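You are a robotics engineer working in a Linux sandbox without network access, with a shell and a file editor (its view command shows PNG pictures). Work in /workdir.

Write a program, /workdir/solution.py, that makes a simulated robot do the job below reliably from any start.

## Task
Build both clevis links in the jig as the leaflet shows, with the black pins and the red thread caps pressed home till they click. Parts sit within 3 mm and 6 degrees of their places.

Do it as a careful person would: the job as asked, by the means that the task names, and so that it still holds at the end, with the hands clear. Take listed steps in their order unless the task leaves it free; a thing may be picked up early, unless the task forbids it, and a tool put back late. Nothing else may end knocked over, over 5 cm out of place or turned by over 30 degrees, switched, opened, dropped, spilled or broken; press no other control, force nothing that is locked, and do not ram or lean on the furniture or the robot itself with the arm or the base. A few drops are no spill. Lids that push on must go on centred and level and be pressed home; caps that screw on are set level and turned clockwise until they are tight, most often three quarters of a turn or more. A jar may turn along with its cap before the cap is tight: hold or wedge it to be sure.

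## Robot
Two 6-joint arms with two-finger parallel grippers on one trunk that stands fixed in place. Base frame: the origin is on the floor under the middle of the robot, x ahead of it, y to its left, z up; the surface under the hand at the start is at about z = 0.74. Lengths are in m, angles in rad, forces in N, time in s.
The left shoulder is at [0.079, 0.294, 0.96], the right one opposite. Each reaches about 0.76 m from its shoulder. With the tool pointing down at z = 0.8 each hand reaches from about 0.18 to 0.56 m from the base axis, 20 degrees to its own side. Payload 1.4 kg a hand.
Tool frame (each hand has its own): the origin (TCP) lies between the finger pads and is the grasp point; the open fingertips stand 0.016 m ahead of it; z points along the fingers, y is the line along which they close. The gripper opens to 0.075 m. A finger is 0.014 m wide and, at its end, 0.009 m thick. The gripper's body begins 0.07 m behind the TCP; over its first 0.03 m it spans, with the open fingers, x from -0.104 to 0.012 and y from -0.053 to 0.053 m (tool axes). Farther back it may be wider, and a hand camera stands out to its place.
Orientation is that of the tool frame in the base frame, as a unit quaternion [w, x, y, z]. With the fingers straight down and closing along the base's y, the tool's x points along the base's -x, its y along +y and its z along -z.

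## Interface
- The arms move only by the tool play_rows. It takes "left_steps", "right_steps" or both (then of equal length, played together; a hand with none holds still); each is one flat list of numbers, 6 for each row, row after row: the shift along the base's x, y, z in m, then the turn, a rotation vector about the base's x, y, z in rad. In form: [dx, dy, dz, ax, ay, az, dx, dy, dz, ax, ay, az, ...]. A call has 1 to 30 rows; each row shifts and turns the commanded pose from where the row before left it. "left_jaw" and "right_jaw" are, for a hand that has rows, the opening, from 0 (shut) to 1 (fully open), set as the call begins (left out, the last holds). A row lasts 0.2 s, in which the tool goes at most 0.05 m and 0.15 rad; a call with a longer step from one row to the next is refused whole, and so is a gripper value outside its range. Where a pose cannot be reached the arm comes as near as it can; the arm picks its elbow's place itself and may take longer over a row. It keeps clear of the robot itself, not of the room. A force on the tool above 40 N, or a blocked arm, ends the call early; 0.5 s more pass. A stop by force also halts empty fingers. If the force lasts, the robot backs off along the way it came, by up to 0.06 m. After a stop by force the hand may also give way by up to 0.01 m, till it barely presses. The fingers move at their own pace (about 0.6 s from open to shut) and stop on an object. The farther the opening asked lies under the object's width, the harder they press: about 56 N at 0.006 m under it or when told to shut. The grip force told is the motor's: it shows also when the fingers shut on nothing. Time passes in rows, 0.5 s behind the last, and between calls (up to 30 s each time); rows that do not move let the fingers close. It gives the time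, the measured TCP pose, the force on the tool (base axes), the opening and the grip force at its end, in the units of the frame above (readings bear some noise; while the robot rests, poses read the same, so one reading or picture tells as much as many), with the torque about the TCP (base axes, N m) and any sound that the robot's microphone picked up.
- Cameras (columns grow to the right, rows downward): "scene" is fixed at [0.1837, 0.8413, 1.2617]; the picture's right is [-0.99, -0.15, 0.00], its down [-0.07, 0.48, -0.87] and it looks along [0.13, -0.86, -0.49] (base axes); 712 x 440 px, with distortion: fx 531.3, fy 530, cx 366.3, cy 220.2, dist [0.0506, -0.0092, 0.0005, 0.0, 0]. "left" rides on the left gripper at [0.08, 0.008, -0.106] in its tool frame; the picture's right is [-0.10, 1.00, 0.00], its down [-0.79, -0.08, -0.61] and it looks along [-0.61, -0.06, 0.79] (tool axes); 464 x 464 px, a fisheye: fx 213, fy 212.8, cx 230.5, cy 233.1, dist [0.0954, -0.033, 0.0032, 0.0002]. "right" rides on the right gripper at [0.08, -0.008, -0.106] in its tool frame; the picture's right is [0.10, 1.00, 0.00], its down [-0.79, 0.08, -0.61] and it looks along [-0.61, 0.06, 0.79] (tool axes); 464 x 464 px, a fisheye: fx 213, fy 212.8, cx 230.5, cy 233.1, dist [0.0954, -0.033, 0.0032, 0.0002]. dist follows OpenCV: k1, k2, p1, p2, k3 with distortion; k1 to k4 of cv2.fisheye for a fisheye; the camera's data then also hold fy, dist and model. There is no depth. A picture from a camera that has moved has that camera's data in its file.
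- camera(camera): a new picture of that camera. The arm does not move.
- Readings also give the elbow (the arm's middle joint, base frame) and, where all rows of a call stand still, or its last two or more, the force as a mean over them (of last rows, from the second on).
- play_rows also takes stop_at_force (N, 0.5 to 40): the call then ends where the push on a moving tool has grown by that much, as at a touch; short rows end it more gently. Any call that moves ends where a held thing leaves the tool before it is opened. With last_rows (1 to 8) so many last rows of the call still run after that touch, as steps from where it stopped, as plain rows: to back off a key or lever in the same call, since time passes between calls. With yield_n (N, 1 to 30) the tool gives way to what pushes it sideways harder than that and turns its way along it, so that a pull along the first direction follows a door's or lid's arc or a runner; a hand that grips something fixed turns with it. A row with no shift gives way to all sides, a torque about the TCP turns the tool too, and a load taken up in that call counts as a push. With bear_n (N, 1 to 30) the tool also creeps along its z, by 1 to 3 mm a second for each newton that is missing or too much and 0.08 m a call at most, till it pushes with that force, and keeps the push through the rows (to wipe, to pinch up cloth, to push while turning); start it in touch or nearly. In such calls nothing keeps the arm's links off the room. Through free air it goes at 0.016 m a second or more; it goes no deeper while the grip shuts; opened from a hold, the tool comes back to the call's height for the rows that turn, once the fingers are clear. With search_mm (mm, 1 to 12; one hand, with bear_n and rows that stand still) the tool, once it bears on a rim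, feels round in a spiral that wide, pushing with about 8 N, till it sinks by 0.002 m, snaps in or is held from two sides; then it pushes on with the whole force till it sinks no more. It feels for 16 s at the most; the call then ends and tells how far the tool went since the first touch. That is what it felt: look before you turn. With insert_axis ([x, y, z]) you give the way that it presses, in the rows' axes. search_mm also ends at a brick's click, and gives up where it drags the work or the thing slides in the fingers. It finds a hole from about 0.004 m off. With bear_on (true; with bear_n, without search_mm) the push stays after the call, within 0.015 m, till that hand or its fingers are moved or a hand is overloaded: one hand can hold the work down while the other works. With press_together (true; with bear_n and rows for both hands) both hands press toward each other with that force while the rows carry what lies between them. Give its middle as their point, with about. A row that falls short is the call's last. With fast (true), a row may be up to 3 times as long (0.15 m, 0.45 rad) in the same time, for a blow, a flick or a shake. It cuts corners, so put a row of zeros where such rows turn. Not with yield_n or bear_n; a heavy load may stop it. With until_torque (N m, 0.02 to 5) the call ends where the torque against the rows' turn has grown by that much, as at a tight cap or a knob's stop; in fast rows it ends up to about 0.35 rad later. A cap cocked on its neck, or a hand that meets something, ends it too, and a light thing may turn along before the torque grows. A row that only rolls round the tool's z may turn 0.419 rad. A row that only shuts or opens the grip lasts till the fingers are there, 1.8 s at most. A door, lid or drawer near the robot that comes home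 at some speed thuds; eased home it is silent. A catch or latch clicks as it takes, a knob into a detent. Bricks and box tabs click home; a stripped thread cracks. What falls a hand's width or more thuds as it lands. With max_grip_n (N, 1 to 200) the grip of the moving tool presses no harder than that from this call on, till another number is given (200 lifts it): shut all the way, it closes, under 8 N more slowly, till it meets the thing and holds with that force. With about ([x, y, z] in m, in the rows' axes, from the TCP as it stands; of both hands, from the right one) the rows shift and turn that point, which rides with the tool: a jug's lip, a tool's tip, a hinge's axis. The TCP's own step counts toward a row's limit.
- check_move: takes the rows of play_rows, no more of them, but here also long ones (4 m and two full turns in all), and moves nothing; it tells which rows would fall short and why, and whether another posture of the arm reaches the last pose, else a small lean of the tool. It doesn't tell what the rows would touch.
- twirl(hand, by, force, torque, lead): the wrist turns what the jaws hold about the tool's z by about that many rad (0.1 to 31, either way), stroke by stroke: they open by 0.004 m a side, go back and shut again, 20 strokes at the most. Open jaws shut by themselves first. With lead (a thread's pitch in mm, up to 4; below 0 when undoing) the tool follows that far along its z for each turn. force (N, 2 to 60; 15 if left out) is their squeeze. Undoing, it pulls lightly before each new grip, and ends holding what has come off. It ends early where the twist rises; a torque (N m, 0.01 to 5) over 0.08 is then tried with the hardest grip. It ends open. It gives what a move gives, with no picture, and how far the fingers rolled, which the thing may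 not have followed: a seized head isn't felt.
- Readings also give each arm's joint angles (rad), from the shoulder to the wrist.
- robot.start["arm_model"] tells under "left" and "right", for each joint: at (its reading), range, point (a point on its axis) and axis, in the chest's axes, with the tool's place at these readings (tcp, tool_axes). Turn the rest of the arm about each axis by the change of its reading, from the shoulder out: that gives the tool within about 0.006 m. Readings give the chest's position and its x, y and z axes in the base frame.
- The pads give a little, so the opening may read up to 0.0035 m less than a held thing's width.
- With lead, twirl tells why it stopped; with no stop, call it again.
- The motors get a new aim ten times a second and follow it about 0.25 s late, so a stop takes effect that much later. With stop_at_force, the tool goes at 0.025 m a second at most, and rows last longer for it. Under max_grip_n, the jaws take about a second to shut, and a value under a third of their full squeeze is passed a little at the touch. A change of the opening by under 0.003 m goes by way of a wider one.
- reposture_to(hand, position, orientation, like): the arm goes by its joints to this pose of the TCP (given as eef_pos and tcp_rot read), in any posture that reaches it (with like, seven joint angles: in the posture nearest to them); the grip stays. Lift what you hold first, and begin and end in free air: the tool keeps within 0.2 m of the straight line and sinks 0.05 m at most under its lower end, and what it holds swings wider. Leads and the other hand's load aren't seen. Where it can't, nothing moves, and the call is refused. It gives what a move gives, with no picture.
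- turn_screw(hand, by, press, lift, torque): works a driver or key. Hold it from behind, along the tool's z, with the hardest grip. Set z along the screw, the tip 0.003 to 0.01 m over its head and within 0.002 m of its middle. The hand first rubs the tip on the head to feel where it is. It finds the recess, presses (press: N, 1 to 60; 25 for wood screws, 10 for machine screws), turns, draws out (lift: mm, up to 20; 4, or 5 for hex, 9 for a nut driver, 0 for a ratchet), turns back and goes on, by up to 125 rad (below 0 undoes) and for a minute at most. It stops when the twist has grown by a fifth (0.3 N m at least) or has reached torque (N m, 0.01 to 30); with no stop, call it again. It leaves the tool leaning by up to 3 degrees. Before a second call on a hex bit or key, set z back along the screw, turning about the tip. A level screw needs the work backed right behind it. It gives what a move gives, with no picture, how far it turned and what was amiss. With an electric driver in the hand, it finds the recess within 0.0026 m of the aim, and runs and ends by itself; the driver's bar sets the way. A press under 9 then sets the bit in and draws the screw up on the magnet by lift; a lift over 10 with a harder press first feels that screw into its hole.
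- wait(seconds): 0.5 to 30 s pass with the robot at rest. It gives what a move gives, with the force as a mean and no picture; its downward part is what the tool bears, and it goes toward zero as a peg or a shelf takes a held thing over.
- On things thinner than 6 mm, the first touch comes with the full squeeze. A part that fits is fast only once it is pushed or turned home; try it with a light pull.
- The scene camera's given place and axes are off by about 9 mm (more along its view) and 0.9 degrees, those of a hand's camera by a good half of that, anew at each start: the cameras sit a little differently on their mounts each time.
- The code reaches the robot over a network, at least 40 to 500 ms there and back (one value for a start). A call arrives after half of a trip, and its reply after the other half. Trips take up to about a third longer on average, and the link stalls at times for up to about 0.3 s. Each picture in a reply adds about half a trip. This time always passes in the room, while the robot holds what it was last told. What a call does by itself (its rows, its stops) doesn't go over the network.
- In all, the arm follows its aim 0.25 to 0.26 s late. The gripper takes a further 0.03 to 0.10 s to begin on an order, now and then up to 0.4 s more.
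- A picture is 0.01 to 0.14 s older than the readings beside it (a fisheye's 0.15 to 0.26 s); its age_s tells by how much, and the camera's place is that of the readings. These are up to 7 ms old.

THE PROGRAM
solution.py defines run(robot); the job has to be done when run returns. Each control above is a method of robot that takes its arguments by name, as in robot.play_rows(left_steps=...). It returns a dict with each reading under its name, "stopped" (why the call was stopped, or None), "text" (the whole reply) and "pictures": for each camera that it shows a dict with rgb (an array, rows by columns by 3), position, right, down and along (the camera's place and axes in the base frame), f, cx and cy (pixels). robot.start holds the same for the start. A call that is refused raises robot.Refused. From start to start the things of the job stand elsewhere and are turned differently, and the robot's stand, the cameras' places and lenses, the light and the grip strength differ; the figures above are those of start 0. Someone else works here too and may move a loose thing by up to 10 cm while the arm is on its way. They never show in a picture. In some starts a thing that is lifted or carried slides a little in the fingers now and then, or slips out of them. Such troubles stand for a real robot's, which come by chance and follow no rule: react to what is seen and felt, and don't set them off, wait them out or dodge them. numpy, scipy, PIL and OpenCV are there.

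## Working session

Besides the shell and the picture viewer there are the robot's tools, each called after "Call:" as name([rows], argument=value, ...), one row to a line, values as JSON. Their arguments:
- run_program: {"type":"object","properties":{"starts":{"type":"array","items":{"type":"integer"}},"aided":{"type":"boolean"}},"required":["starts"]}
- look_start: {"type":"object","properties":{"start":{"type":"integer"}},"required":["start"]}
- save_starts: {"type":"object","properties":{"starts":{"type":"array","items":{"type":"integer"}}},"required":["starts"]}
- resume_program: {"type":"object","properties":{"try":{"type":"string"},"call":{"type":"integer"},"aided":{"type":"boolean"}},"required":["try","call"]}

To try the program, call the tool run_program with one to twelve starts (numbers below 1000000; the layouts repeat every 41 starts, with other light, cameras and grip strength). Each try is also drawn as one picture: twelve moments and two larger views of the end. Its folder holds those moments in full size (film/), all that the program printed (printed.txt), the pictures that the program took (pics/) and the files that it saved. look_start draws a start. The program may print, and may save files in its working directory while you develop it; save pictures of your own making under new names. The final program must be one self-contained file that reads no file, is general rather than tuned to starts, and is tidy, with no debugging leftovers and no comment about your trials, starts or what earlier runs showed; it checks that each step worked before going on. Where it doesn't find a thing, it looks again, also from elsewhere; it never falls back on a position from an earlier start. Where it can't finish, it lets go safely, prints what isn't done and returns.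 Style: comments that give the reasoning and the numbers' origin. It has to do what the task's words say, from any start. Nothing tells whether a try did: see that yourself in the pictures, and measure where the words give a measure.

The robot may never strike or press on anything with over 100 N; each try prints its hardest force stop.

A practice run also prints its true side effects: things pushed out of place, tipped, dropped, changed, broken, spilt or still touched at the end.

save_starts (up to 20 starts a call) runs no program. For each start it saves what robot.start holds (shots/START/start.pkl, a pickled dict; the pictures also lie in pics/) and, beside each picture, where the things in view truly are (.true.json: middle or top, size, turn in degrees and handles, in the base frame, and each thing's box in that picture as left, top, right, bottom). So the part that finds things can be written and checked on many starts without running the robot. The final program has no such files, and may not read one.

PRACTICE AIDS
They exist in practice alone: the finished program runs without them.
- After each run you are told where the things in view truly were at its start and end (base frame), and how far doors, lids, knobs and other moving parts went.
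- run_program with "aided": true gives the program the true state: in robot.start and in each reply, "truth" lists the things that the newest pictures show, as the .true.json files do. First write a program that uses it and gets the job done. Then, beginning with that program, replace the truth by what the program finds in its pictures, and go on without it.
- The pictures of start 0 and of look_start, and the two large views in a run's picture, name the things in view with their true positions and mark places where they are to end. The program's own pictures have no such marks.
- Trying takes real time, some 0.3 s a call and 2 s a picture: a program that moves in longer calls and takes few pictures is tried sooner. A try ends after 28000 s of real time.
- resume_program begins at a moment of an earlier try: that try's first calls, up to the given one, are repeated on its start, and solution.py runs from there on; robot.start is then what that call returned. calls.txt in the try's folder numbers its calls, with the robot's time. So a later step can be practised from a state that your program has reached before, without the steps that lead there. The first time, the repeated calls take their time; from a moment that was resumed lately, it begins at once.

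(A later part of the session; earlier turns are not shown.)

```bash
cd /workdir; cat src/10_geometry.py src/20_vision.py
```

```text
import cv2
import numpy as np
from scipy.optimize import least_squares
from scipy.spatial import ConvexHull
from scipy.spatial.transform import Rotation

MM = 0.001
DEG = np.pi / 180
TABLE = 0.74
UP = np.array([0.0, 0.0, 1.0])
HANDS = ("left", "right")


# ---------------------------------------------------------------- geometry

def unit(v):
    v = np.asarray(v, float)
    return v / (np.linalg.norm(v, axis=-1, keepdims=True) + 1e-12)


def rot(axis, angle):
    """Turn about x, y or z (0, 1, 2); angle may be an array."""
    angle = np.asarray(angle, float)
    R = np.zeros(angle.shape + (3, 3))
    i, j = (axis + 1) % 3, (axis + 2) % 3
    R[..., axis, axis] = 1
    R[..., i, i] = R[..., j, j] = np.cos(angle)
    R[..., j, i] = np.sin(angle)
    R[..., i, j] = -np.sin(angle)
    return R


def pose(p=(0, 0, 0), R=np.eye(3)):
    p, R = np.asarray(p, float), np.asarray(R, float)
    T = np.zeros(np.broadcast_shapes(p.shape[:-1], R.shape[:-2]) + (4, 4))
    T[..., :3, :3], T[..., :3, 3], T[..., 3, 3] = R, p, 1
    return T


def inv(T):
    R = np.swapaxes(T[..., :3, :3], -1, -2)
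    return pose(-(R @ T[..., :3, 3:])[..., 0], R)


def act(T, P):
    """The points P carried by the pose T, or by each pose of a stack."""
    moved = np.asarray(P, float) @ np.swapaxes(T[..., :3, :3], -1, -2)
    return moved + (T[:3, 3] if T.ndim == 2 else T[..., None, :3, 3])


def twist(x):
    return pose(x[:3], Rotation.from_rotvec(x[3:6]).as_matrix())


def untwist(T):
    return np.r_[T[:3, 3], Rotation.from_matrix(T[:3, :3]).as_rotvec()]


def step_between(A, B):
    """Shift and turn from pose A to pose B, in the base's axes."""
    return np.r_[B[:3, 3] - A[:3, 3], Rotation.from_matrix(B[:3, :3] @ A[:3, :3].T).as_rotvec()]


def stepped(T, step):
    return pose(T[:3, 3] + step[:3], Rotation.from_rotvec(step[3:]).as_matrix() @ T[:3, :3])


def raised(T, height):
    return pose((0, 0, height)) @ T


def heading(v):
    return np.arctan2(v[..., 1], v[..., 0])


def wrap(angle):
    return (angle + np.pi) % (2 * np.pi) - np.pi


def spread(shift, turn, axes=np.eye(3), about=(0, 0, 0)):
    """Covariance of a pose in its own frame, from deviations in mm and degrees
    along the given axes (columns), the turns being about the given point."""
    B = np.zeros((6, 6))
    B[:3, :3] = axes * np.multiply(shift, MM)
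    B[3:, 3:] = axes * np.multiply(turn, DEG)
    B[:3, 3:] = np.cross(about, B[3:, 3:].T).T
    return B @ B.T


def grid(xs, ys, z):
    X, Y = np.meshgrid(xs, ys, indexing="ij")
    return np.dstack([X, Y, np.full_like(X, z)])


# ---------------------------------------------------------------- the arms' joints
# Lengths, offsets and ranges are those of robot.start["arm_model"]. The two
# arms are mirror images. The model's third joint is fixed and is left out.

MIRROR = {"left": -1.0, "right": 1.0}
LINKS = np.array([0.264, 0.2522, 0.074])
ELBOW_ZERO = 0.2402
WRIST_TO_TCP = np.array([0.044, 0.0, 0.1663])
JOINT_LOW = np.array([-2.583, -1.536, 0.035, -1.536, 0.035, -2.059])
JOINT_HIGH = np.array([3.019, 2.059, 3.054, 1.536, 3.107, 2.059])
DOWN = np.diag([-1.0, 1.0, -1.0])


def shoulder(hand):
    return np.array([0.06, -0.3 * MIRROR[hand], 0.96])


def tool_axes(yaw, tilt=0.0):
    """Fingers down, the camera looking along yaw; tilt swings the tips that way."""
    return rot(2, yaw) @ rot(1, -np.asarray(tilt)) @ DOWN


def link_angles(q):
    return np.stack([q[..., 1], q[..., 1] + q[..., 2] - ELBOW_ZERO, q[..., 1:4].sum(-1)], -1)


def forward(hand, q):
    m, a = MIRROR[hand], link_angles(q)
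    out, turn = 0.02 + np.sin(a) @ LINKS, m * q[..., 0]
    R = (rot(2, turn) @ rot(1, a[..., 2] - np.pi) @ rot(0, m * (np.pi / 2 - q[..., 4]))
         @ DOWN @ rot(2, m * q[..., 5]))
    wrist = np.stack([out * np.cos(turn), out * np.sin(turn), np.cos(a) @ LINKS], -1)
    return pose(shoulder(hand) + wrist + R @ WRIST_TO_TCP, R)


def inverse(hand, T):
    """Joint angles (elbow up) for tool poses, and the least room (rad) that a joint has left."""
    m, R = MIRROR[hand], T[..., :3, :3]
    wrist = T[..., :3, 3] - R @ WRIST_TO_TCP - shoulder(hand)
    turn = heading(wrist)
    M = rot(2, -turn) @ R
    pitch = np.arctan2(M[..., 0, 2], M[..., 2, 2]) % (2 * np.pi)
    roll = np.arcsin(np.clip(M[..., 1, 2], -1, 1))
    spin = np.swapaxes(rot(1, pitch - np.pi) @ rot(0, roll) @ DOWN, -1, -2) @ M
    upper, fore, short = LINKS
    out = np.hypot(wrist[..., 0], wrist[..., 1]) - 0.02 - short * np.sin(pitch)
    up = wrist[..., 2] - short * np.cos(pitch)
    cosine = (out ** 2 + up ** 2 - upper ** 2 - fore ** 2) / (2 * upper * fore)
    bend = np.arccos(np.clip(cosine, -1, 1))
    lift = np.arctan2(out, up) - np.arctan2(fore * np.sin(bend), upper + fore * np.cos(bend))
    q = np.stack([m * turn, lift, bend + ELBOW_ZERO, pitch - lift - bend - ELBOW_ZERO,
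                  np.pi / 2 - m * roll, m * heading(spin[..., 0])], -1)
    room = np.minimum(q - JOINT_LOW, JOINT_HIGH - q).min(-1)
    # A nearly straight elbow cannot steer outward, so that counts as a limit too.
    return q, np.minimum(room, np.where(cosine > 1, 1 - cosine, bend) - 0.2)


# ---------------------------------------------------------------- pictures

class View:
    """A picture with its lens and its place T (columns: right, down, along)."""

    def __init__(self, picture):
        self.rgb = np.asarray(picture["rgb"], np.float32)
        u, _, vt = np.linalg.svd(np.array([picture[k] for k in ("right", "down", "along")], float).T)
        self.T = pose(picture["position"], u @ vt)
        self.f = np.array([picture["f"], picture["fy"]], float)
        # The lens data count from the picture's corner, OpenCV from the first pixel's middle.
        self.c = np.array([picture["cx"], picture["cy"]], float) - 0.5
        self.k = np.array(picture["dist"], float)
        self.cache = {}

    def bent(self, angle):
        s, k = angle * angle, self.k
        return 1 + s * (k[0] + s * (k[1] + s * (k[2] + s * k[3])))

    def pixel(self, P):
        """Pixels of points given in the camera's own frame."""
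        r = np.hypot(P[..., 0], P[..., 1]) + 1e-12
        angle = np.minimum(np.arctan2(r, P[..., 2]), 1.6)
        return P[..., :2] * (angle * self.bent(angle) / r)[..., None] * self.f + self.c

    def project(self, P):
        return self.pixel((np.asarray(P, float) - self.T[:3, 3]) @ self.T[:3, :3])

    def ray(self, uv):
        n = (np.asarray(uv, float) - self.c) / self.f
        r = angle = np.hypot(n[..., 0], n[..., 1]) + 1e-12
        for _ in range(8):
            angle = r / self.bent(angle)
        own = np.concatenate([n * (np.sin(angle) / r)[..., None], np.cos(angle)[..., None]], -1)
        return own @ self.T[:3, :3].T

    def on_level(self, uv, z):
        d = self.ray(uv)
        return self.T[:3, 3] + d * ((z - self.T[2, 3]) / np.minimum(d[..., 2], -1e-3))[..., None]

    def inside(self, uv, border=6):
        """The fisheye shows a disc of about 250 px radius, cut by the frame."""
        size = np.array(self.rgb.shape[1::-1])
        return ((np.linalg.norm(uv - self.c, axis=-1) < 250 - border)
                & (uv > border).all(-1) & (uv < size - 1 - border).all(-1))

    def channel(self, weights):
        """A weighted sum of the colours, and its smoothed slopes."""
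        if weights not in self.cache:
            image = self.rgb @ np.array(weights, np.float32)
            soft = cv2.GaussianBlur(image, (0, 0), 0.9)
            self.cache[weights] = image, np.dstack(np.gradient(soft)[::-1])
        return self.cache[weights]


def sample(image, uv, how=cv2.INTER_LINEAR):
    uv = np.asarray(uv, np.float32)
    return cv2.remap(image, uv[..., 0], uv[..., 1], how, borderMode=cv2.BORDER_REPLICATE)


GREY = (0.33, 0.34, 0.33)


# ---------------------------------------------------------------- solid models

def box(xs, ys, zs):
    return np.array([(x, y, z) for x in xs for y in ys for z in zs], float)


def lathe(profile, axis=2, at=(0, 0, 0), n=24):
    """Corner points of a round body; profile lists (radius, place along the axis)."""
    a = (np.arange(n) + 0.5) * 2 * np.pi / n
    grow = 2 / (1 + np.cos(np.pi / n))      # the polygon's mean radius is then the round one
    rings = [np.c_[r * grow * np.cos(a), r * grow * np.sin(a), np.full(n, h)] for r, h in profile]
    return np.roll(np.concatenate(rings), axis - 2, axis=1) + at


class Shape:
    """Convex pieces (given in mm) and points on those of their edges that a camera can see.

    An edge's tone says how the shape's colour channel changes on crossing it into
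    the piece: +1 rises, -1 falls, 0 either way."""

    def __init__(self, channel=GREY):
        self.channel = channel
        self.planes, self.corners, self.marks = [], [], np.zeros((0, 16))

    def piece(self, points, outline=None, top=None, gap=1.5):
        """outline: tone of the piece's silhouette; top: tone of its top face's rim."""
        points = np.asarray(points, float) * MM
        hull = ConvexHull(points)
        self.planes.append(np.unique(hull.equations.round(7), axis=0))
        self.corners.append(points[hull.vertices])
        for face, (corners, neighbours) in enumerate(zip(hull.simplices, hull.neighbors)):
            for k, other in enumerate(neighbours):
                n1, n2 = hull.equations[face, :3], hull.equations[other, :3]
                rim = top is not None and max(n1[2], n2[2]) > 0.99 and n1 @ n2 < 0.85
                if other > face and n1 @ n2 < 0.9999 and (rim or outline is not None):
                    a, b = points[np.delete(corners, k)]
                    if np.cross(n1, n2) @ (b - a) < 0:
                        a, b = b, a
                    tones = top if outline is None else outline, top if rim else np.nan
                    self.line(a, b, n1, n2, tones, gap, len(self.planes) - 1)
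        return self

    def line(self, a, b, n1, n2, tones, gap, owner):
        length = np.linalg.norm(b - a)
        count = max(1, round(length / (gap * MM)))
        rest = np.r_[(b - a) / length, n1, n2, tones, length / count, owner]
        rows = [np.r_[a + (i + 0.5) / count * (b - a), rest] for i in range(count)]
        self.marks = np.vstack([self.marks] + rows)

    def wire(self, points, facing, tone, gap=1.5):
        """An edge that is seen whenever the direction `facing` looks at the camera."""
        points = np.asarray(points, float) * MM
            self.line(a, b, facing, np.zeros(3), (tone, np.nan), gap, -1)
        return self

    def ring(self, at, radius, tone, axis=2, side=1, n=20):
        points = lathe([(radius, 0)], axis, at, n)[::side]
        return self.wire(np.vstack([points, points[:1]]), np.eye(3)[axis] * side, tone)

    def hides(self, eye, P, grow=0.0, owner=None):
        """Which of the points P lie in or behind a piece, seen from eye."""
        hidden = np.zeros(len(P), bool)
        for i, planes in enumerate(self.planes):
            start = planes[:, :3] @ eye + planes[:, 3] - grow
            rate = (P - eye) @ planes[:, :3].T
            t = -start / np.where(np.abs(rate) < 1e-12, 1e-12, rate)
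            hit = np.where(rate < 0, t, 0).max(1) < np.minimum(np.where(rate < 0, 1, t).min(1), 1)
            hidden |= hit if owner is None else hit & (owner != i)
        return hidden

    def edges(self, eye):
        """Points, directions (the piece on their left), tones and lengths of the edges seen from eye."""
        m = self.marks
        front1, front2 = (((eye - m[:, :3]) * m[:, k:k + 3]).sum(1) > 0 for k in (6, 9))
        rim = front1 & front2 & ~np.isnan(m[:, 13])
        way = np.where(np.where(rim, m[:, 8] > m[:, 11], front1), 1, -1)
        tone = np.where(rim, m[:, 13], m[:, 12])
        seen = np.flatnonzero((front1 != front2) | rim)
        near = m[seen, :3] + unit(eye - m[seen, :3]) * 0.3 * MM
        seen = seen[~self.hides(eye, near, 0.0, m[seen, 15])]
        return m[seen, :3], m[seen, 3:6] * way[seen, None], tone[seen], m[seen, 14]


# ---------------------------------------------------------------- fitting a model to a picture

class Outline:
    """The visible edges of a shape at pose T in one picture, and how they move with the pose."""

    def __init__(self, view, shape, T, screens=()):
        own = inv(view.T) @ T
        P, D, tone, length = shape.edges(inv(own)[:3, 3])
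        uv = view.pixel(act(own, P))
        along = (view.pixel(act(own, P + D * 1e-4)) - uv) * 1e4
        length = length * np.linalg.norm(along, axis=1)
        keep = view.inside(uv) & (length > 0.2)
        for screen, at, grow in screens:
            keep[keep] = ~screen.hides((inv(at) @ view.T)[:3, 3], act(inv(at) @ T, P[keep]), grow)
        self.view, self.P, self.uv, self.tone = view, P[keep], uv[keep], tone[keep]
        self.length = np.minimum(length[keep], 4.0)
        self.normal = unit(along[keep])[:, ::-1] * (1, -1)
        self.image, self.slope = view.channel(shape.channel)
        moves = [np.tile(e, (len(self.P), 1)) for e in np.eye(3)] + [np.cross(e, self.P) for e in np.eye(3)]
        self.flow = np.stack([(view.pixel(act(own, self.P + 1e-5 * m)) - self.uv) * 1e5 for m in moves], -1)

    def support(self, shifts):
        """For each trial shift of the pose, the share of the outline that lies on a like edge."""
        pick = slice(None, None, max(1, len(self.P) // 160))
        flow, weight = self.flow[pick], self.length[pick]
        uv = self.uv[pick] + (shifts @ flow.reshape(-1, 6).T).reshape(len(shifts), -1, 2)
        slope = sample(self.slope, uv)
        size = np.hypot(slope[..., 0], slope[..., 1])
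        cosine = (slope * self.normal[pick].astype(np.float32)).sum(-1) / (size + 1e-3)
        cosine = np.where(self.tone[pick] == 0, np.abs(cosine), np.maximum(cosine * self.tone[pick], 0))
        return (cosine ** 4 * size / (size + 4)) @ weight / weight.sum()

    def offsets(self, reach):
        """How far along its normal each point has to go to the nearest strong edge, and that edge's slope."""
        d = np.arange(-reach - 1.5, reach + 1.6, 0.5)
        line = self.uv[:, None] + d[:, None] * self.normal[:, None]
        side = self.normal[:, None, ::-1] * (0.7, -0.7)
        p = sum(sample(self.image, line + s * side, cv2.INTER_CUBIC) for s in (-1, 0, 1)) / 3
        g = (p[:, 3:-1] - p[:, 1:-3]) / 2 + (p[:, 4:] - p[:, :-4]) / 4
        like = np.where(self.tone[:, None] == 0, np.abs(g), g * self.tone[:, None])
        a, mid, b = like[:, :-2], like[:, 1:-1], like[:, 2:]
        height = np.where((mid >= a) & (mid > b), np.maximum(mid, 0), 0)
        where = d[3:-3] + np.clip(0.25 * (a - b) / np.minimum(a + b - 2 * mid, -1e-6), -0.5, 0.5)
        best = (np.sqrt(height) * np.exp(-0.5 * (where / (0.6 * reach)) ** 2)).argmax(1)
        rows = np.arange(len(best))
        return where[rows, best], height[rows, best] * np.sign(g[rows, best + 1])


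class Fit:
    """A pose with its covariance; match is the share of the visible outline that was found."""

    def __init__(self, T, cov, match=0.0, length=0.0, support=0.0):
        self.T, self.cov, self.match, self.length, self.support = T, cov, match, length, support


def root(cov):
    values, vectors = np.linalg.eigh(cov)
    return vectors * np.sqrt(np.maximum(values, 0))


def search(view, shape, T, cov, screens=(), trials=1500):
    """The pose within the covariance whose outline lies best on the picture's edges."""
    outline = Outline(view, shape, T, screens)
    if len(outline.P) < 8:
        return T
    B, rng = root(cov), np.random.default_rng(0)
    x = np.vstack([np.zeros(6), rng.normal(size=(trials, 6)) * 1.3])
    # Later rounds scatter round the best trials, by about a pixel along each of the pose's ways.
    _, pixels, ways = np.linalg.svd((outline.flow @ B).reshape(-1, 6) / np.sqrt(len(outline.P)),
                                    full_matrices=False)
    for width in (1.5, 0.8, 0.4, None):
        score = outline.support(x @ B.T) - 0.004 * (x * x).sum(1)
        best = x[np.argsort(-score)[:12]]
        if width:
            noise = rng.normal(size=(12 * 25, 6)) * np.minimum(width / (pixels + 1e-9), 0.5 * width)
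            x = np.vstack([best, np.repeat(best, 25, 0) + noise @ ways])
    return T @ twist(B @ best[0])


def fit(view, shape, T, cov, screens=(), trials=1500, start=None):
    """Refine the expected pose T (with covariance cov) of a shape by the edges in one picture.

    screens lists (shape, pose, margin) of what may stand in the way."""
    at = search(view, shape, T, cov, screens, trials) if start is None else start
    B = root(cov)
    x = np.r_[np.linalg.lstsq(B, untwist(inv(T) @ at), rcond=1e-6)[0], 0.0]
    for reach in (3.0, 2.0, 2.0):
        outline = Outline(view, shape, T @ twist(B @ x[:6]), screens)
        if outline.length.sum() < 15:
            return Fit(T, cov)
        offset, height = outline.offsets(reach)
        # Blur moves all edges toward their dark or bright side by some 0.2 px; that is the seventh unknown.
        J = np.c_[np.einsum("ni,nij->nj", outline.normal, outline.flow) @ B, 0.2 * np.sign(height)]
        offset = offset + J[:, :6] @ x[:6]
        # Edge points are good to about 0.3 px, and their errors hang together over some 8 px.
        trust = outline.length / 8 / 0.3 ** 2 * height ** 2 / (height ** 2 + 25)
        for _ in range(4):
            weight = trust / (1 + ((offset - J @ x) / (0.25 * reach)) ** 2)
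            H = np.eye(7) + J.T @ (J * weight[:, None])
            x = np.linalg.solve(H, J.T @ (weight * offset))
    found = (np.abs(offset - J @ x) < 0.8) & (np.abs(height) > 2.5)
    return Fit(T @ twist(B @ x[:6]), B @ np.linalg.inv(H)[:6, :6] @ B.T,
               outline.length @ found / outline.length.sum(), outline.length.sum(),
               outline.support(np.zeros((1, 6)))[0])




def silhouette(view, shape, T):
    """A mask of the pixels that a shape covers."""
    mask = np.zeros(view.rgb.shape[:2], np.uint8)
    for corners in shape.corners:
        # The lens bends long edges, so points between the corners are drawn too.
        points = np.vstack([corners, ((corners[:, None] + corners) / 2).reshape(-1, 3)]) if len(corners) < 20 else corners
        hull = cv2.convexHull(np.round(view.project(act(T, points)) * 8).astype(np.int32))
        cv2.fillConvexPoly(mask, hull, 1, shift=3)
    return mask
```

```bash
cd /workdir; cat src/30_models.py src/40_arm.py
```

```text
# ---------------------------------------------------------------- the gripper and the jig
# All sizes are in mm and were measured from hand camera pictures.

def camera_mount(hand):
    """The camera's place in the tool frame, as the robot's data give it."""
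    m = MIRROR[hand]
    axes = np.array([[0, 1, 0], [-0.7918, 0, -0.6108], [-0.6108, 0, 0.7918]]).T
    return pose((0.08, -0.008 * m, -0.106), rot(2, -5.7 * DEG * m) @ axes)


def finger_outlines(opening):
    """The edges of both fingers that the hand's own camera sees against the table."""
    rim = np.array([(5.7, 21.3, -44), (5.5, 15.7, -30), (6.8, 8.2, -15), (5.4, 6.0, -2), (6, 2.7, 15.5),
                    (6, 0.6, 16), (5.5, 0, 16), (-4, 0, 16), (-5.4, 0, 15), (-16.5, 0.2, 5),
                    (-29.4, 0.9, -10), (-42.7, 1.9, -25)]) + (0, opening / MM / 2, 0)
    shape = Shape()
    for side in (1, -1):
        shape.wire((rim * (1, side, 1))[::side], (0.6, 0, -0.8), -1)
    return shape


def gripper(opening):
    """The fingers and the body as solids, for what they hide from the camera."""
    tip = np.vstack([box((-5, 6), (0, 2.7), (16,)), box((-33, 6.5), (0, 8.4), (-15,))])
    base = np.vstack([box((-33, 6.5), (0, 8.4), (-15,)), box((-60, 6), (0,), (-40,)), box((-60, 6), (24,), (-48,)),
                      box((-70, 12), (-20, 24), (-62,))])
    shape = Shape().piece(box((-104, 12), (-55, 55), (-100, -58)))
    for side in (1, -1):
        for piece in (tip, base):
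            shape.piece((piece + (0, opening / MM / 2, 0)) * (1, side, 1))
    return shape


# The jig's frame lies in the middle of the plate's top, x toward the long nest.
PLATE = np.array([70.2, 138.2, 10.0])
NESTS = {"blue": (40, 60, 16), "green": (-40, 48, 9)}       # x of the nest, y of its holes and of its pegs
SADDLE = 6.5


def jig_shape():
    shape = Shape().piece(box((-PLATE[0], PLATE[0]), (-PLATE[1], PLATE[1]), (-11.1, 0)), outline=-1, gap=5)
    for x, hole, peg in NESTS.values():
        shape.piece(box((x - 8.9, x + 8.9), (13.5 - hole, hole - 13.5), (0, SADDLE)), top=1, gap=3)
        for end in (1, -1):
            shape.piece(lathe([(3.7, SADDLE), (3.7, 12.7), (1.6, 15.8)], at=(x, end * peg, 0), n=8))
            shape.ring((x, end * hole, 0), 6.1, 0, n=10)
            for side in (1, -1):
                shape.piece(box((x + side * 12.9, x + side * 16.3), (end * (hole - 7.7), end * (hole + 33.7)),
                                (0, 3.9)), top=1, gap=3)
    return shape


JIG = jig_shape()


# ---------------------------------------------------------------- where the hands truly are

def gravity_torques(hand, q):
    """What the arm's own weight (links of about 1.3, 1.0, 0.45, 0.4 and 0.7 kg) puts on each joint."""
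    out = np.sin(link_angles(q)) * LINKS
    hand_mass = rot(2, -MIRROR[hand] * q[0]) @ (act(forward(hand, q), (-0.04, 0, -0.1)) - shoulder(hand))
    pitch = 0.4 * out[2] + 0.7 * (hand_mass[0] - 0.02 - out[0] - out[1])
    elbow = pitch + 2.05 * out[1]
    return 9.81 * np.array([0, elbow + 3.2 * out[0], elbow, pitch, 0.7 * MIRROR[hand] * hand_mass[1], 0])


class Calibration:
    """A Kalman filter over what makes the readings differ from the truth, fed by sightings of the jig.

    For each arm it holds six joint offsets, the joints' give under the arm's weight, their play,
    and the camera's seat on the hand; then the jig's x, y, z and turn."""

    GIVE = np.array([0, 0.0006, 0.0015, 0.003, 0.003, 0])       # rad per N m
    PLAY = np.array([0, 0, 0, 0.003, 0.003, 0])                 # rad, to the side that the weight pulls

    def __init__(self):
        arm = np.r_[np.full(6, 0.025), self.GIVE * 0.6, self.PLAY * 0.4, np.full(6, 0.01)]
        self.x = np.tile(np.r_[np.zeros(6), self.GIVE, self.PLAY, np.zeros(6)], 3)[:52]
        self.x[48:] = 0.33, 0, TABLE + PLATE[2] * MM, 0
        self.cov = np.diag(np.r_[arm, arm, 0.05, 0.05, 0.001, 0.2] ** 2)
        self.seat = {hand: camera_mount(hand) for hand in HANDS}

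    @staticmethod
    def own(hand):
        return slice(0, 24) if hand == "left" else slice(24, 48)

    def jig(self, x=None):
        x = self.x if x is None else x
        return pose(x[48:51], rot(2, x[51]))

    def mount(self, hand, x=None):
        return self.seat[hand] @ twist((self.x if x is None else x)[self.own(hand)][18:])

    def tool(self, hand, q, x=None):
        offset, give, play, _ = (self.x if x is None else x)[self.own(hand)].reshape(4, 6)
        torque = gravity_torques(hand, q)
        return forward(hand, q + offset + give * torque + play * np.tanh(torque / 0.1))

    def camera(self, hand, q, x=None):
        return self.tool(hand, q, x) @ self.mount(hand, x)

    def set_seat(self, hand, seat, cov):
        self.seat[hand] = seat
        part = slice(self.own(hand).stop - 6, self.own(hand).stop)
        self.cov[part, part] = cov

    def expect(self, hand, q):
        """The jig's pose in the camera's frame, how it changes with the state, and its scatter."""
        def seen(x):
            return inv(self.camera(hand, q, x)) @ self.jig(x)

        T = seen(self.x)
        J = np.zeros((6, 52))
        for i in np.r_[self.own(hand), 48:52]:
            if self.cov[i, i] > 0:
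                J[:, i] = untwist(inv(T) @ seen(self.x + 1e-5 * np.eye(52)[i])) * 1e5
        # What no parameter explains is about 0.7 mm and 0.15 degrees at the fingers.
        return T, J, spread(0.7, 0.15, about=inv(self.mount(hand) @ T)[:3, 3])

    def update(self, hand, q, seen, cov):
        before = self.x
        for _ in range(2):
            T, J, scatter = self.expect(hand, q)
            gain = self.cov @ J.T @ np.linalg.inv(J @ self.cov @ J.T + cov + scatter)
            self.x = before + gain @ (untwist(inv(T) @ seen) + J @ (self.x - before))
        self.cov = self.cov - gain @ J @ self.cov


# ---------------------------------------------------------------- moving an arm

FULL_OPENING = 0.075
# A joint only moves once its command leads it by about so much (rad): friction over stiffness.
DEAD_BAND = np.array([4, 7, 8, 8, 5, 4]) * 1e-3
STIFFNESS = np.array([80, 80, 80, 10, 10, 10.0])        # N m per rad, from the forces read under a known lead


class Trouble(Exception):
    """A step did not go as it should."""


class Arm:
    """One arm. Poses given to it and told by it are true ones, in the frame that the jig is known in."""

    def __init__(self, robot, hand, calibration):
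        self.robot, self.hand, self.calibration = robot, hand, calibration
        self.note(robot.start)
        self.aim = self.read                # the commanded pose, kept in step with the robot's
        self.droop = np.zeros(6)            # how far the joints come to rest from their command
        self.fix = np.eye(4)                # what the last sight of the jig added to the calibration
        self.jaw = self.width
        self.sounds = ""

    def note(self, reply):
        w, x, y, z = reply[self.hand + "_tcp_rot"]
        self.read = pose(reply[self.hand + "_eef_pos"], Rotation.from_quat([x, y, z, w]).as_matrix())
        self.q = inverse(self.hand, self.read)[0]
        self.width = reply[self.hand + "_gripper_width"]
        self.force = np.array(reply.get(self.hand + "_mean force", reply[self.hand + "_force"]))

    def pose(self):
        return self.fix @ self.calibration.tool(self.hand, self.q)

    def joints(self, T):
        """The joint readings at which the tool truly is at T."""
        q = wanted = inverse(self.hand, inv(self.fix) @ T)[0]
        for _ in range(2):
            q = q + wanted - inverse(self.hand, self.calibration.tool(self.hand, q))[0]
        return q

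    def play(self, commands, jaw=None, **how):
        """Send one row for each commanded pose, or more where a step is too long for one."""
        rows, aim = [], self.aim
        for T in commands:
            step = step_between(aim, T)
            count = int(max(np.linalg.norm(step[:3]) / 0.048, np.linalg.norm(step[3:]) / 0.145)) + 1
            for left in range(count, 0, -1):
                # The robot keeps four decimals of a row, so the aim is tracked with just those.
                rows.append((step_between(aim, T) / left).round(4))
                aim = stepped(aim, rows[-1])
        if jaw is not None:
            self.jaw = float(np.clip(jaw, 0, FULL_OPENING))
            how[self.hand + "_jaw"] = self.jaw / FULL_OPENING
        for i in range(0, len(rows), 30):
            reply = self.robot.play_rows(**{self.hand + "_steps": np.ravel(rows[i:i + 30]).tolist()}, **how)
            self.note(reply)
            self.sounds += " ".join(line for line in reply["text"].split("\n") if "sound" in line)
            if reply["stopped"] or any(word in reply["text"] for word in ("out of reach", "would meet")):
                self.aim = self.read
                raise Trouble(f"the {self.hand} arm was stopped: {reply['stopped'] or reply['text']}")
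        self.aim = aim
        return reply

    def command(self, q):
        return forward(self.hand, q + self.droop)

    def follow(self, path, jaw=None, free=True):
        """Go through these joint readings, leading each joint by its friction; free: nothing is touched."""
        path = np.vstack([self.q, path])
        lead, commands = np.zeros(6), []
        for a, b in zip(path, path[1:]):
            lead = np.clip(0.6 * DEAD_BAND * (b - a) / 0.003 + lead, -0.6 * DEAD_BAND, 0.6 * DEAD_BAND)
            commands.append(self.command(b + lead))
        # A picture is a quarter of a second old; the still row lets the arm come to rest before one.
        self.play(commands + commands[-1:], jaw)
        if free:
            self.droop += 0.25 * np.clip(path[-1] - self.q, -0.02, 0.02)

    def straight(self, A, B, step):
        """Joint readings along the straight line from pose A to pose B."""
        move = step_between(A, B)
        count = int(max(np.linalg.norm(move[:3]) / step, np.linalg.norm(move[3:]) / 0.14)) + 1
        return [self.joints(stepped(A, move * (i + 1) / count)) for i in range(count)]

    def line(self, *poses, step=0.03, jaw=None, free=True):
        poses = (self.pose(),) + poses
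        self.follow([q for A, B in zip(poses, poses[1:]) for q in self.straight(A, B, step)], jaw, free)

    def swing(self, A, B):
        """Joint readings from pose A to pose B by way of the joints, so that the wrist never winds up.
        The tool stays as high as on the straight line, and its camera ahead of the robot's platform."""
        a, b = self.joints(A), self.joints(B)
        t = np.linspace(0, 1, 121)[:, None]
        poses = forward(self.hand, a + (b - a) * t)
        poses[:, 2, 3] = np.maximum(poses[:, 2, 3], np.linspace(poses[0, 2, 3], poses[-1, 2, 3], len(t)))
        q = inverse(self.hand, poses)[0]
        steps = np.array([step_between(P, Q) for P, Q in zip(poses, poses[1:])])
        cost = np.r_[0, np.maximum(np.linalg.norm(steps[:, :3], axis=1) / 0.044,
                                   np.linalg.norm(steps[:, 3:], axis=1) / 0.135).cumsum()]
        marks = np.linspace(0, cost[-1], int(cost[-1]) + 2)[1:]
        return list(np.array([np.interp(marks, cost, joint) for joint in q.T]).T)

    def look(self):
        """A picture, with the camera's pose as the calibration has it."""
        view = View(self.robot.camera(camera=self.hand)["pictures"][self.hand])
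        view.hand, view.q, view.width = self.hand, self.q, self.width
        view.T = self.fix @ self.calibration.camera(self.hand, self.q)
        return view
```

```bash
cd /workdir; cat src/50_scene.py dev.py exp/ba2.py exp/e6.py
```

```text
# ---------------------------------------------------------------- the first look round

# Tool poses for the left hand (x, y, z, yaw, tilt) and its opening; the right hand mirrors them.
# Together they show the whole table within reach, and the jig with the wrist in many postures.
SURVEY = [(0.30, 0.36, 0.92, 0, -15, 0.02), (0.44, 0.34, 0.92, 0, 0, 0.075), (0.36, 0.26, 0.90, -85, 0, 0.075),
          (0.36, 0.10, 0.87, -100, 0, 0.02), (0.43, 0.12, 0.91, -25, 0, 0.075), (0.34, 0.04, 0.87, 30, -5, 0.02),
          (0.31, 0.14, 0.90, -10, -15, 0.02)]
PARKING = (0.27, 0.42, 0.96, 0, 0)


def own_side(hand, x, y, z, yaw, tilt):
    side = -MIRROR[hand]
    return pose((x, side * y, z), tool_axes(side * yaw * DEG, tilt * DEG))


def find_seat(hand, views):
    """The camera's true place on the hand, from the fingers' outlines at several openings."""
    mount = camera_mount(hand)
    # The given place is off by some 5 mm, more along the view, and by half a degree.
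    T, cov = inv(mount), spread((5, 5, 9), 0.6, mount[:3, :3], mount[:3, 3])
    for view in views:
        view.T = np.eye(4)
        found = fit(view, finger_outlines(view.width), T, cov, trials=3000)
        if found.match > 0.7:
            T, cov = found.T, found.cov + spread(0.1, 0.05)
    return inv(T), spread(0.3, 0.6, about=T[:3, 3])


def top_view(view, points):
    """The picture's colours at these points of the room, and where they are in plain sight."""
    uv = view.project(points)
    own = silhouette(view, gripper(view.width), view.tool)
    own[np.flatnonzero(own[:, 231])[0] + 10:] = 1
    own = cv2.dilate(own, np.ones((9, 9), np.uint8))
    return sample(view.rgb, uv), view.inside(uv, 10) & (sample(own, uv, cv2.INTER_NEAREST) == 0)


def rough_jig(views):
    """The jig's pose but for a half turn: where a dark oblong of its size lies on the bright table."""
    cell = 0.004
    xs, ys = np.arange(0.14, 0.70, cell), np.arange(-0.42, 0.46, cell)
    points = grid(xs, ys, TABLE + PLATE[2] * MM)
    dark, count = np.zeros(points.shape[:2], np.float32), np.full(points.shape[:2], 0.01, np.float32)
    for view in views:
        rgb, seen = top_view(view, points)
        grey = rgb.mean(-1)
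        dark += seen * np.clip(4 - 6 * grey / np.percentile(grey[seen], 75), -1, 1)
        count += seen
    best = (-1, None)
    local = grid(np.arange(-42, 43) * cell, np.arange(-42, 43) * cell, 0)
    for yaw in np.arange(-90, 90, 3) * DEG:
        beyond = (np.abs(local @ rot(2, yaw))[..., :2] - PLATE[:2] * MM).max(-1)
        inner, outer = (-0.02 < beyond) & (beyond < 0), (0 < beyond) & (beyond < 0.016)
        score = cv2.filter2D(dark / count, -1, inner / inner.sum() - outer / outer.sum(), borderType=cv2.BORDER_CONSTANT)
        i = np.unravel_index(score.argmax(), score.shape)
        best = max(best, (score[i], pose(points[i], rot(2, yaw))), key=lambda entry: entry[0])
    return best[1]


def table_colour(views):
    """The colour of the bare table, which fills most of these pictures' upper halves."""
    pixels = np.vstack([view.rgb[40:200:4, 110:350:4].reshape(-1, 3) for view in views])
    grey = pixels.mean(1)
    return np.median(pixels[(grey > np.percentile(grey, 60)) & (grey <= np.percentile(grey, 90))], axis=0)


def place_view(calibration, view):
    view.T = calibration.camera(view.hand, view.q)
    view.tool = view.T @ inv(calibration.mount(view.hand))


def sight_jig(calibration, view, screens=()):
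    """Fit the jig in a picture. If it shows well, the calibration learns from it, and the
    picture's pose becomes the one that the jig gives."""
    T, J, scatter = calibration.expect(view.hand, view.q)
    place_view(calibration, view)
    screens = [(gripper(view.width), view.tool, 2 * MM), *screens]
    cov = J @ calibration.cov @ J.T + 3 * scatter
    found = fit(view, JIG, calibration.jig(), cov, screens, trials=4000 if np.trace(cov[:3, :3]) > 1e-4 else 500)
    view.sure = found.match > 0.65 and found.length > 350
    if view.sure:
        seen = inv(view.T) @ found.T
        calibration.update(view.hand, view.q, seen, found.cov)
        view.T = calibration.jig() @ inv(seen)
        view.tool = view.T @ inv(calibration.mount(view.hand))
    return found


def calibrate(calibration, views):
    for hand in HANDS:
        calibration.set_seat(hand, *find_seat(hand, [view for view in views if view.hand == hand]))
    for view in views:
        place_view(calibration, view)
    T = rough_jig(views)
    # The nearest pictures tell which way round the jig lies: its two nests differ in length.
    views = sorted(views, key=lambda view: np.linalg.norm(view.T[:3, 3] - T[:3, 3]))
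    turns = [T, T @ pose(R=rot(2, np.pi))]
    votes = [sum(fit(view, JIG, turn, spread(8, 2), [(gripper(view.width), view.tool, 2 * MM)], 4000).match
                 for view in views[:3]) for turn in turns]
    T = turns[np.argmax(votes)]
    calibration.x[48:50], calibration.x[51] = T[:2, 3], heading(T[:3, 0])
    calibration.cov[[48, 49, 51], [48, 49, 51]] = np.array([0.008, 0.008, 0.04]) ** 2
    for view in views:
        sight_jig(calibration, view)
    for view in views:
        if not view.sure:
            place_view(calibration, view)
    return all(sum(view.sure for view in views if view.hand == hand) >= 3 for hand in HANDS)
import json,pickle,glob,sys,os,time
for _f in sorted(glob.glob('/workdir/src/[1-8]*.py')): exec(compile(open(_f).read(),_f,'exec'))
np.set_printoptions(precision=2,suppress=True,linewidth=170)
def load(i): return pickle.load(open(f'/workdir/shots/{i}/start.pkl','rb'))
def truth(i):
    out=[]
    for c in ('scene','left','right'):
        for t in json.load(open(f'/workdir/shots/{i}/pics/000_{c}.true.json'))['things']:
            if not any(t['name']==o['name'] and t['centre']==o['centre'] for o in out): out.append(t)
    return out
def sheet(ims,cols,out='/workdir/v/a.png',scale=1,labels=None):
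    ims=[np.clip(i,0,255).astype(np.uint8) for i in ims]
    ims=[np.dstack([i]*3) if i.ndim==2 else i for i in ims]
    ims=[cv2.resize(i,None,fx=scale,fy=scale,interpolation=cv2.INTER_CUBIC if scale>1 else cv2.INTER_AREA) if scale!=1 else i.copy() for i in ims]
    H=max(i.shape[0] for i in ims);W=max(i.shape[1] for i in ims)
    ims=[cv2.copyMakeBorder(i,0,H-i.shape[0],0,W-i.shape[1],cv2.BORDER_CONSTANT) for i in ims]
    if labels is not None:
        for i,l in zip(ims,labels): cv2.putText(i,str(l),(3,14),0,.45,(0,0,0),3);cv2.putText(i,str(l),(3,14),0,.45,(255,255,0),1)
    while len(ims)%cols: ims.append(np.zeros_like(ims[0]))
    cv2.imwrite(out,np.vstack([np.hstack(ims[i:i+cols]) for i in range(0,len(ims),cols)])[:,:,::-1])
def rundir(n): return glob.glob(f'/workdir/runs/{n:03d}_*')[0]
def runlog(n): return pickle.load(open(rundir(n)+'/log.pkl','rb'))
def gam(im,g=.7): return (255*(np.clip(im,0,255)/255.)**g).astype(np.uint8)
def overlay(v,items,scale=3,crop=None,g=.7):
    if crop is None: crop=(0,0,464,464)
    x,y,w,h=crop
    M=np.array([[scale,0,(.5-x)*scale-.5],[0,scale,(.5-y)*scale-.5]],float)
    im=cv2.warpAffine(gam(v.rgb,g),M,(int(w*scale),int(h*scale)),flags=cv2.INTER_CUBIC)
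    for uv,col in items:
        for p in uv: cv2.circle(im,tuple(np.round((M@np.r_[p,1])*16).astype(int)),12,col,-1,cv2.LINE_AA,4)
    return im
def show(v,shape,T,size=300,screens=(),pad=1.4,col=(255,0,255),extra=()):
    uv=Outline(v,shape,T,screens).uv
    if len(uv)==0: uv=v.project(T[:3,3])[None]
    c=(uv.min(0)+uv.max(0))/2;w=max(np.ptp(uv,axis=0).max()*pad,30)
    return overlay(v,[(uv,col)]+list(extra),size/w,(c[0]-w/2,c[1]-w/2,w,w))
def q2R(q): return Rotation.from_quat([q[1],q[2],q[3],q[0]]).as_matrix()
def toolT(d,h): return pose(d[h+'_eef_pos'],q2R(d[h+'_tcp_rot']))
def fmt(x): return np.r_[x[:3]*1000,np.degrees(x[3:])]
def pics(n,start):
    L=pickle.load(open(glob.glob(f'/workdir/runs/{n:03d}_start{start}')[0]+'/log.pkl','rb'));V=[]
    for d in L['pics']:
        v=View(d['pic']);v.hand=h=d['hand'];v.tag=d['tag'];v.q=inverse(h,toolT(d['read'],h))[0];v.width=d['read'][h+'_gripper_width'];v.truth=d['truth'];V.append(v)
    return V,L['truth']
exec(open('/workdir/dev.py').read())
from scipy.spatial import cKDTree
def arc(cx,r,a0,a1,n):
    a=np.radians(np.linspace(a0,a1,n));return np.c_[cx+r*np.cos(a),r*np.sin(a)]
def prism(xy,z0,z1): return np.vstack([np.c_[xy,np.full(len(xy),z)] for z in(z0,z1)])
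def fork(p,g=1.5):
    s=Shape();ear=np.vstack([arc(0,p['w'],90,270,11),[(p['xb'],-p['w']),(p['xb'],p['w'])]])
    s.piece(prism(ear,p['s'],p['h']),0,0,g).piece(prism(ear,-p['h'],-p['s']),0,0,g)
    s.piece(box((p['xs'],p['xb']-.02),(.02-p['w'],p['w']-.02),(.02-p['h'],p['h']-.02)),0,gap=g)
    s.piece(lathe([(p['rc'],p['xb']),(p['rc'],p['xc']-1),(p['rc']-1,p['xc'])],0,n=16),0,gap=g)
    s.piece(lathe([(p['rs'],p['xc']),(p['rs'],p['xe']-1.2),(p['rs']-1.2,p['xe'])],0,n=16),0,gap=g)
    return s.ring((0,0,p['h']),p['rh'],0,n=14)
def bush(p,g=1.5):
    s=Shape((1,0,-1)).piece(lathe([(p['rf'],5.5-p['t']),(p['rf'],5.5)]),1,gap=g).piece(lathe([(p['rb']-p['c'],-p['lo']),(p['rb'],p['c']-p['lo']),(p['rb'],5.5-p['t'])]),1,gap=g)
    return s.ring((0,0,5.5),p['ri'],-1,n=16)
def pin(p,g=1.5):
    s=Shape().piece(lathe([(p['r']-p['c2'],p['z0']),(p['r'],p['z0']+p['c2']),(p['r'],p['z1']-p['c']),(p['r']-p['c'],p['z1'])]),-1,gap=g)
    s.piece(lathe([(p['rt'],-p['lo']),(p['rs'],2-p['lo']),(p['rs'],p['z0'])],n=16),0,gap=g)
    return s.ring((0,0,21.5),p['rd'],1,n=12)
def cap(p,g=1.5): return Shape((1,-1,0)).piece(lathe([(p['r'],-p['l']),(p['r'],p['l']-p['c']),(p['r']-p['c'],p['l'])]),1,gap=g)
def bar(p,g=1.5):
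    s=Shape(p['ch']).piece(box((-p['e'],p['e']),(-p['w'],p['w']),(-p['h'],p['h'])),1,gap=g)
    for e in(1,-1):
        s.piece(lathe([(p['r'],-p['h']),(p['r'],p['h'])],at=(e*p['e'],0,0)),1,gap=g)
        s.ring((e*p['e'],0,p['h']),p['ri'],-1,n=16).ring((e*p['peg'],0,p['h']),p['rp'],-1,n=10)
    return s
def ba(fn,p,free,obs,iters=4,reach=2.5):
    "obs: [view,T,cov0,T0,screens]"
    for it in range(iters):
        S=fn(p);M=S.marks;tree=cKDTree(M[:,:3]);dP=[]
        key=lambda R:np.c_[R[:,:3],R[:,15]*1e-3]
        for k in free:
            q=dict(p);q[k]+=.002;M2=fn(q).marks;i=cKDTree(key(M2)).query(key(M))[1];d=(M2[i,:3]-M[:,:3])/.002;d[np.linalg.norm(d,axis=1)>3e-3]=0;dP.append(d/MM)
        dP=np.stack(dP,-1);n=len(free);N=n+1+6*len(obs);H=np.eye(N);H[:n,:n]*=.2;g=np.zeros(N);res=[];Bs=[]
        for j,(v,T,cov,T0,scr) in enumerate(obs):
            o=Outline(v,S,T,scr);off,h=o.offsets(reach);F=np.einsum('ni,nij->nj',o.normal,o.flow);B=root(cov);Bs.append(B)
            J=np.zeros((len(off),N));J[:,:n]=np.einsum('ni,nik->nk',F[:,:3]*MM,dP[tree.query(o.P)[1]]);J[:,n]=.1*np.sign(h);J[:,n+1+6*j:n+7+6*j]=F@B
            w=o.length/8/.09*h**2/(h**2+25)/(1+(off/.6)**2);H+=J.T@(J*w[:,None]);g+=J.T@(w*off);res.append(off[np.abs(h)>3])
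            g[n+1+6*j:n+7+6*j]-=np.linalg.lstsq(B,untwist(inv(T0)@T),rcond=1e-6)[0]
        x=np.linalg.solve(H,g);p=dict(p)
        for a,k in enumerate(free): p[k]+=x[a]
        for j,o in enumerate(obs): o[1]=o[1]@twist(Bs[j]@x[n+1+6*j:n+7+6*j])
    print({k:round(float(p[k]),2) for k in free},'bias',round(x[n]*.1,2),'med',np.median(np.abs(np.concatenate(res))).round(2),len(obs))
    return p
P=dict(steel=(fork,dict(w=12.3,h=12,s=6.5,xb=26,xs=16,rc=8.5,xc=33,rs=6,xe=57.5,rh=5.2),'h s xb xs rc xc rs xe rh'),
 bronze=(bush,dict(rf=9.8,t=2,rb=7.5,c=1,lo=5.5,ri=5.3),'t rb lo ri'),
 black=(pin,dict(r=9,z0=7,z1=20.5,c=2,c2=.5,rs=4.8,rt=3.8,lo=21.5,rd=4),'z0 z1 c rs lo rd'),
 red=(cap,dict(r=8.25,l=11,c=1),'r c'),
 blue=(bar,dict(ch=(-1,0,1),e=60,w=9,h=4.5,r=12.7,ri=7.7,peg=16,rp=4),'w h r ri peg rp'),
 green=(bar,dict(ch=(-.7,1,-.3),e=48,w=9,h=4.5,r=12.7,ri=7.7,peg=9,rp=4),'w h r ri peg rp'))
def truepose(t):
    y=t['yaw']*DEG;n=t['name'].split()[0];c=np.array(t['centre'])
    if n=='steel': return pose(c,rot(2,y))@pose((-.0225,0,0))
    if n=='red': return pose(c,rot(2,y)@rot(0,np.pi/2))
    return pose(c,rot(2,y))
if __name__=='__main__':
    D=pickle.load(open('/workdir/exp/data10.pkl','rb'));ims=[]
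    for st,(V,tr,C) in D.items():
        for v in V: v.rgb=v.rgb.astype(np.float32)
        for h in HANDS:
            W=[v for v in V if v.hand==h]
            if W:
                c=table_colour([v for v in W if v.tag=='survey'])
                for v in W: v.rgb*=180/c
    for name,(fn,p,free) in P.items():
        obs=[];S=fn(p)
        for st,(V,tr,C) in D.items():
            for v in V:
                if v.tag.startswith(name) and ('steel'==name or 'red'==name or 'True' not in v.tag):
                    t=min([t for t in tr if t['name'].startswith(name)],key=lambda t:np.linalg.norm(v.tool[:2,3]-t['centre'][:2]));T=truepose(t)
                    rd=name in('bronze','black');scr=[(gripper(v.width),v.tool,.002)]
                    cov=spread((7,7,2),(.5,.5,0 if rd else 1.5),T[:3,:3].T);f=fit(v,S,T,cov,scr,4000)
                    if f.match>.5: obs.append([v,f.T,cov,T,scr])
        p=ba(fn,p,free.split(),obs,5);S=fn(p)
        ims+=[show(o[0],S,o[1],240,o[4],1.2) for o in obs[::max(1,len(obs)//8)][:8 if name not in('blue','green') else 4]]
    sheet(ims,8)
import pickle,time
np.set_printoptions(precision=2,suppress=True,linewidth=170)
def fmt(x): return np.r_[x[:3]*1000,np.degrees(x[3:])]
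class Rec:
    def __init__(s,r): s.r=r;s.start=r.start;s.pics=[]
    def play_rows(s,**k): s.last=s.r.play_rows(**k);return s.last
    def camera(s,camera):
        r=s.r.camera(camera=camera);s.pics.append(dict(pic=dict(r['pictures'][camera]),hand=camera,tag=s.tag,truth=r.get('truth'),read={k:v for k,v in s.last.items() if k not in('pictures','truth','text')}));return r
def run(robot):
    robot=Rec(robot);C=Calibration();A={h:Arm(robot,h,C) for h in HANDS};t0=time.time()
    def travel(a,T,jaw=None,z=.90):
        P=a.pose();up=lambda T:raised(T,max(0,z-T[2,3]))
        path=(a.straight(P,up(P),.04) if P[2,3]<z-.02 else [])+a.swing(up(P),up(T))+(a.straight(up(T),T,.03) if T[2,3]<z-.002 else [])
        a.follow(path,jaw)
    try:
        order=sorted(HANDS,key=lambda h:abs(A[h].read[1,3]))
        for h in order[::-1]: travel(A[h],own_side(h,*PARKING))
        truth=list(robot.start['truth'])
        for h in HANDS:
            a=A[h]
            for s in SURVEY:
                robot.tag='survey';travel(a,own_side(h,*s[:5]),s[5],.87);a.look()
                truth+=[t for t in robot.pics[-1]['truth'] if t['centre'] not in [o['centre'] for o in truth]]
            done={}
            for t in truth:
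                p=np.array(t['centre']);kind=t['name']+str(t['tilt']>45)+str(t['foot_top_z'][0]>.7405)
                if (p[1]>0.04)!=(h=='left') or done.get(kind,0)>=1 or p[0]<.26 or p[0]>.6: continue
                hd=heading(p-shoulder(h));n=0
                for dyaw,tilt,up in ((0,15,.055),(-70,0,.05),(70,10,.05),(0,40,.04))[:4 if 'fork' in kind or 'cap' in kind else 2]:
                    T=pose(p+[0,0,up],tool_axes(hd+dyaw*DEG,tilt*DEG))
                    if min(inverse(h,T)[1],inverse(h,raised(T,.04))[1])<.05: continue
                    robot.tag=kind;travel(a,T,.04,.85);a.look();n+=1
                done[kind]=done.get(kind,0)+(n>0)
            travel(a,own_side(h,*PARKING))
    finally:
        pickle.dump(dict(pics=robot.pics,truth=truth),open('log.pkl','wb'));print('wall',time.time()-t0)
```

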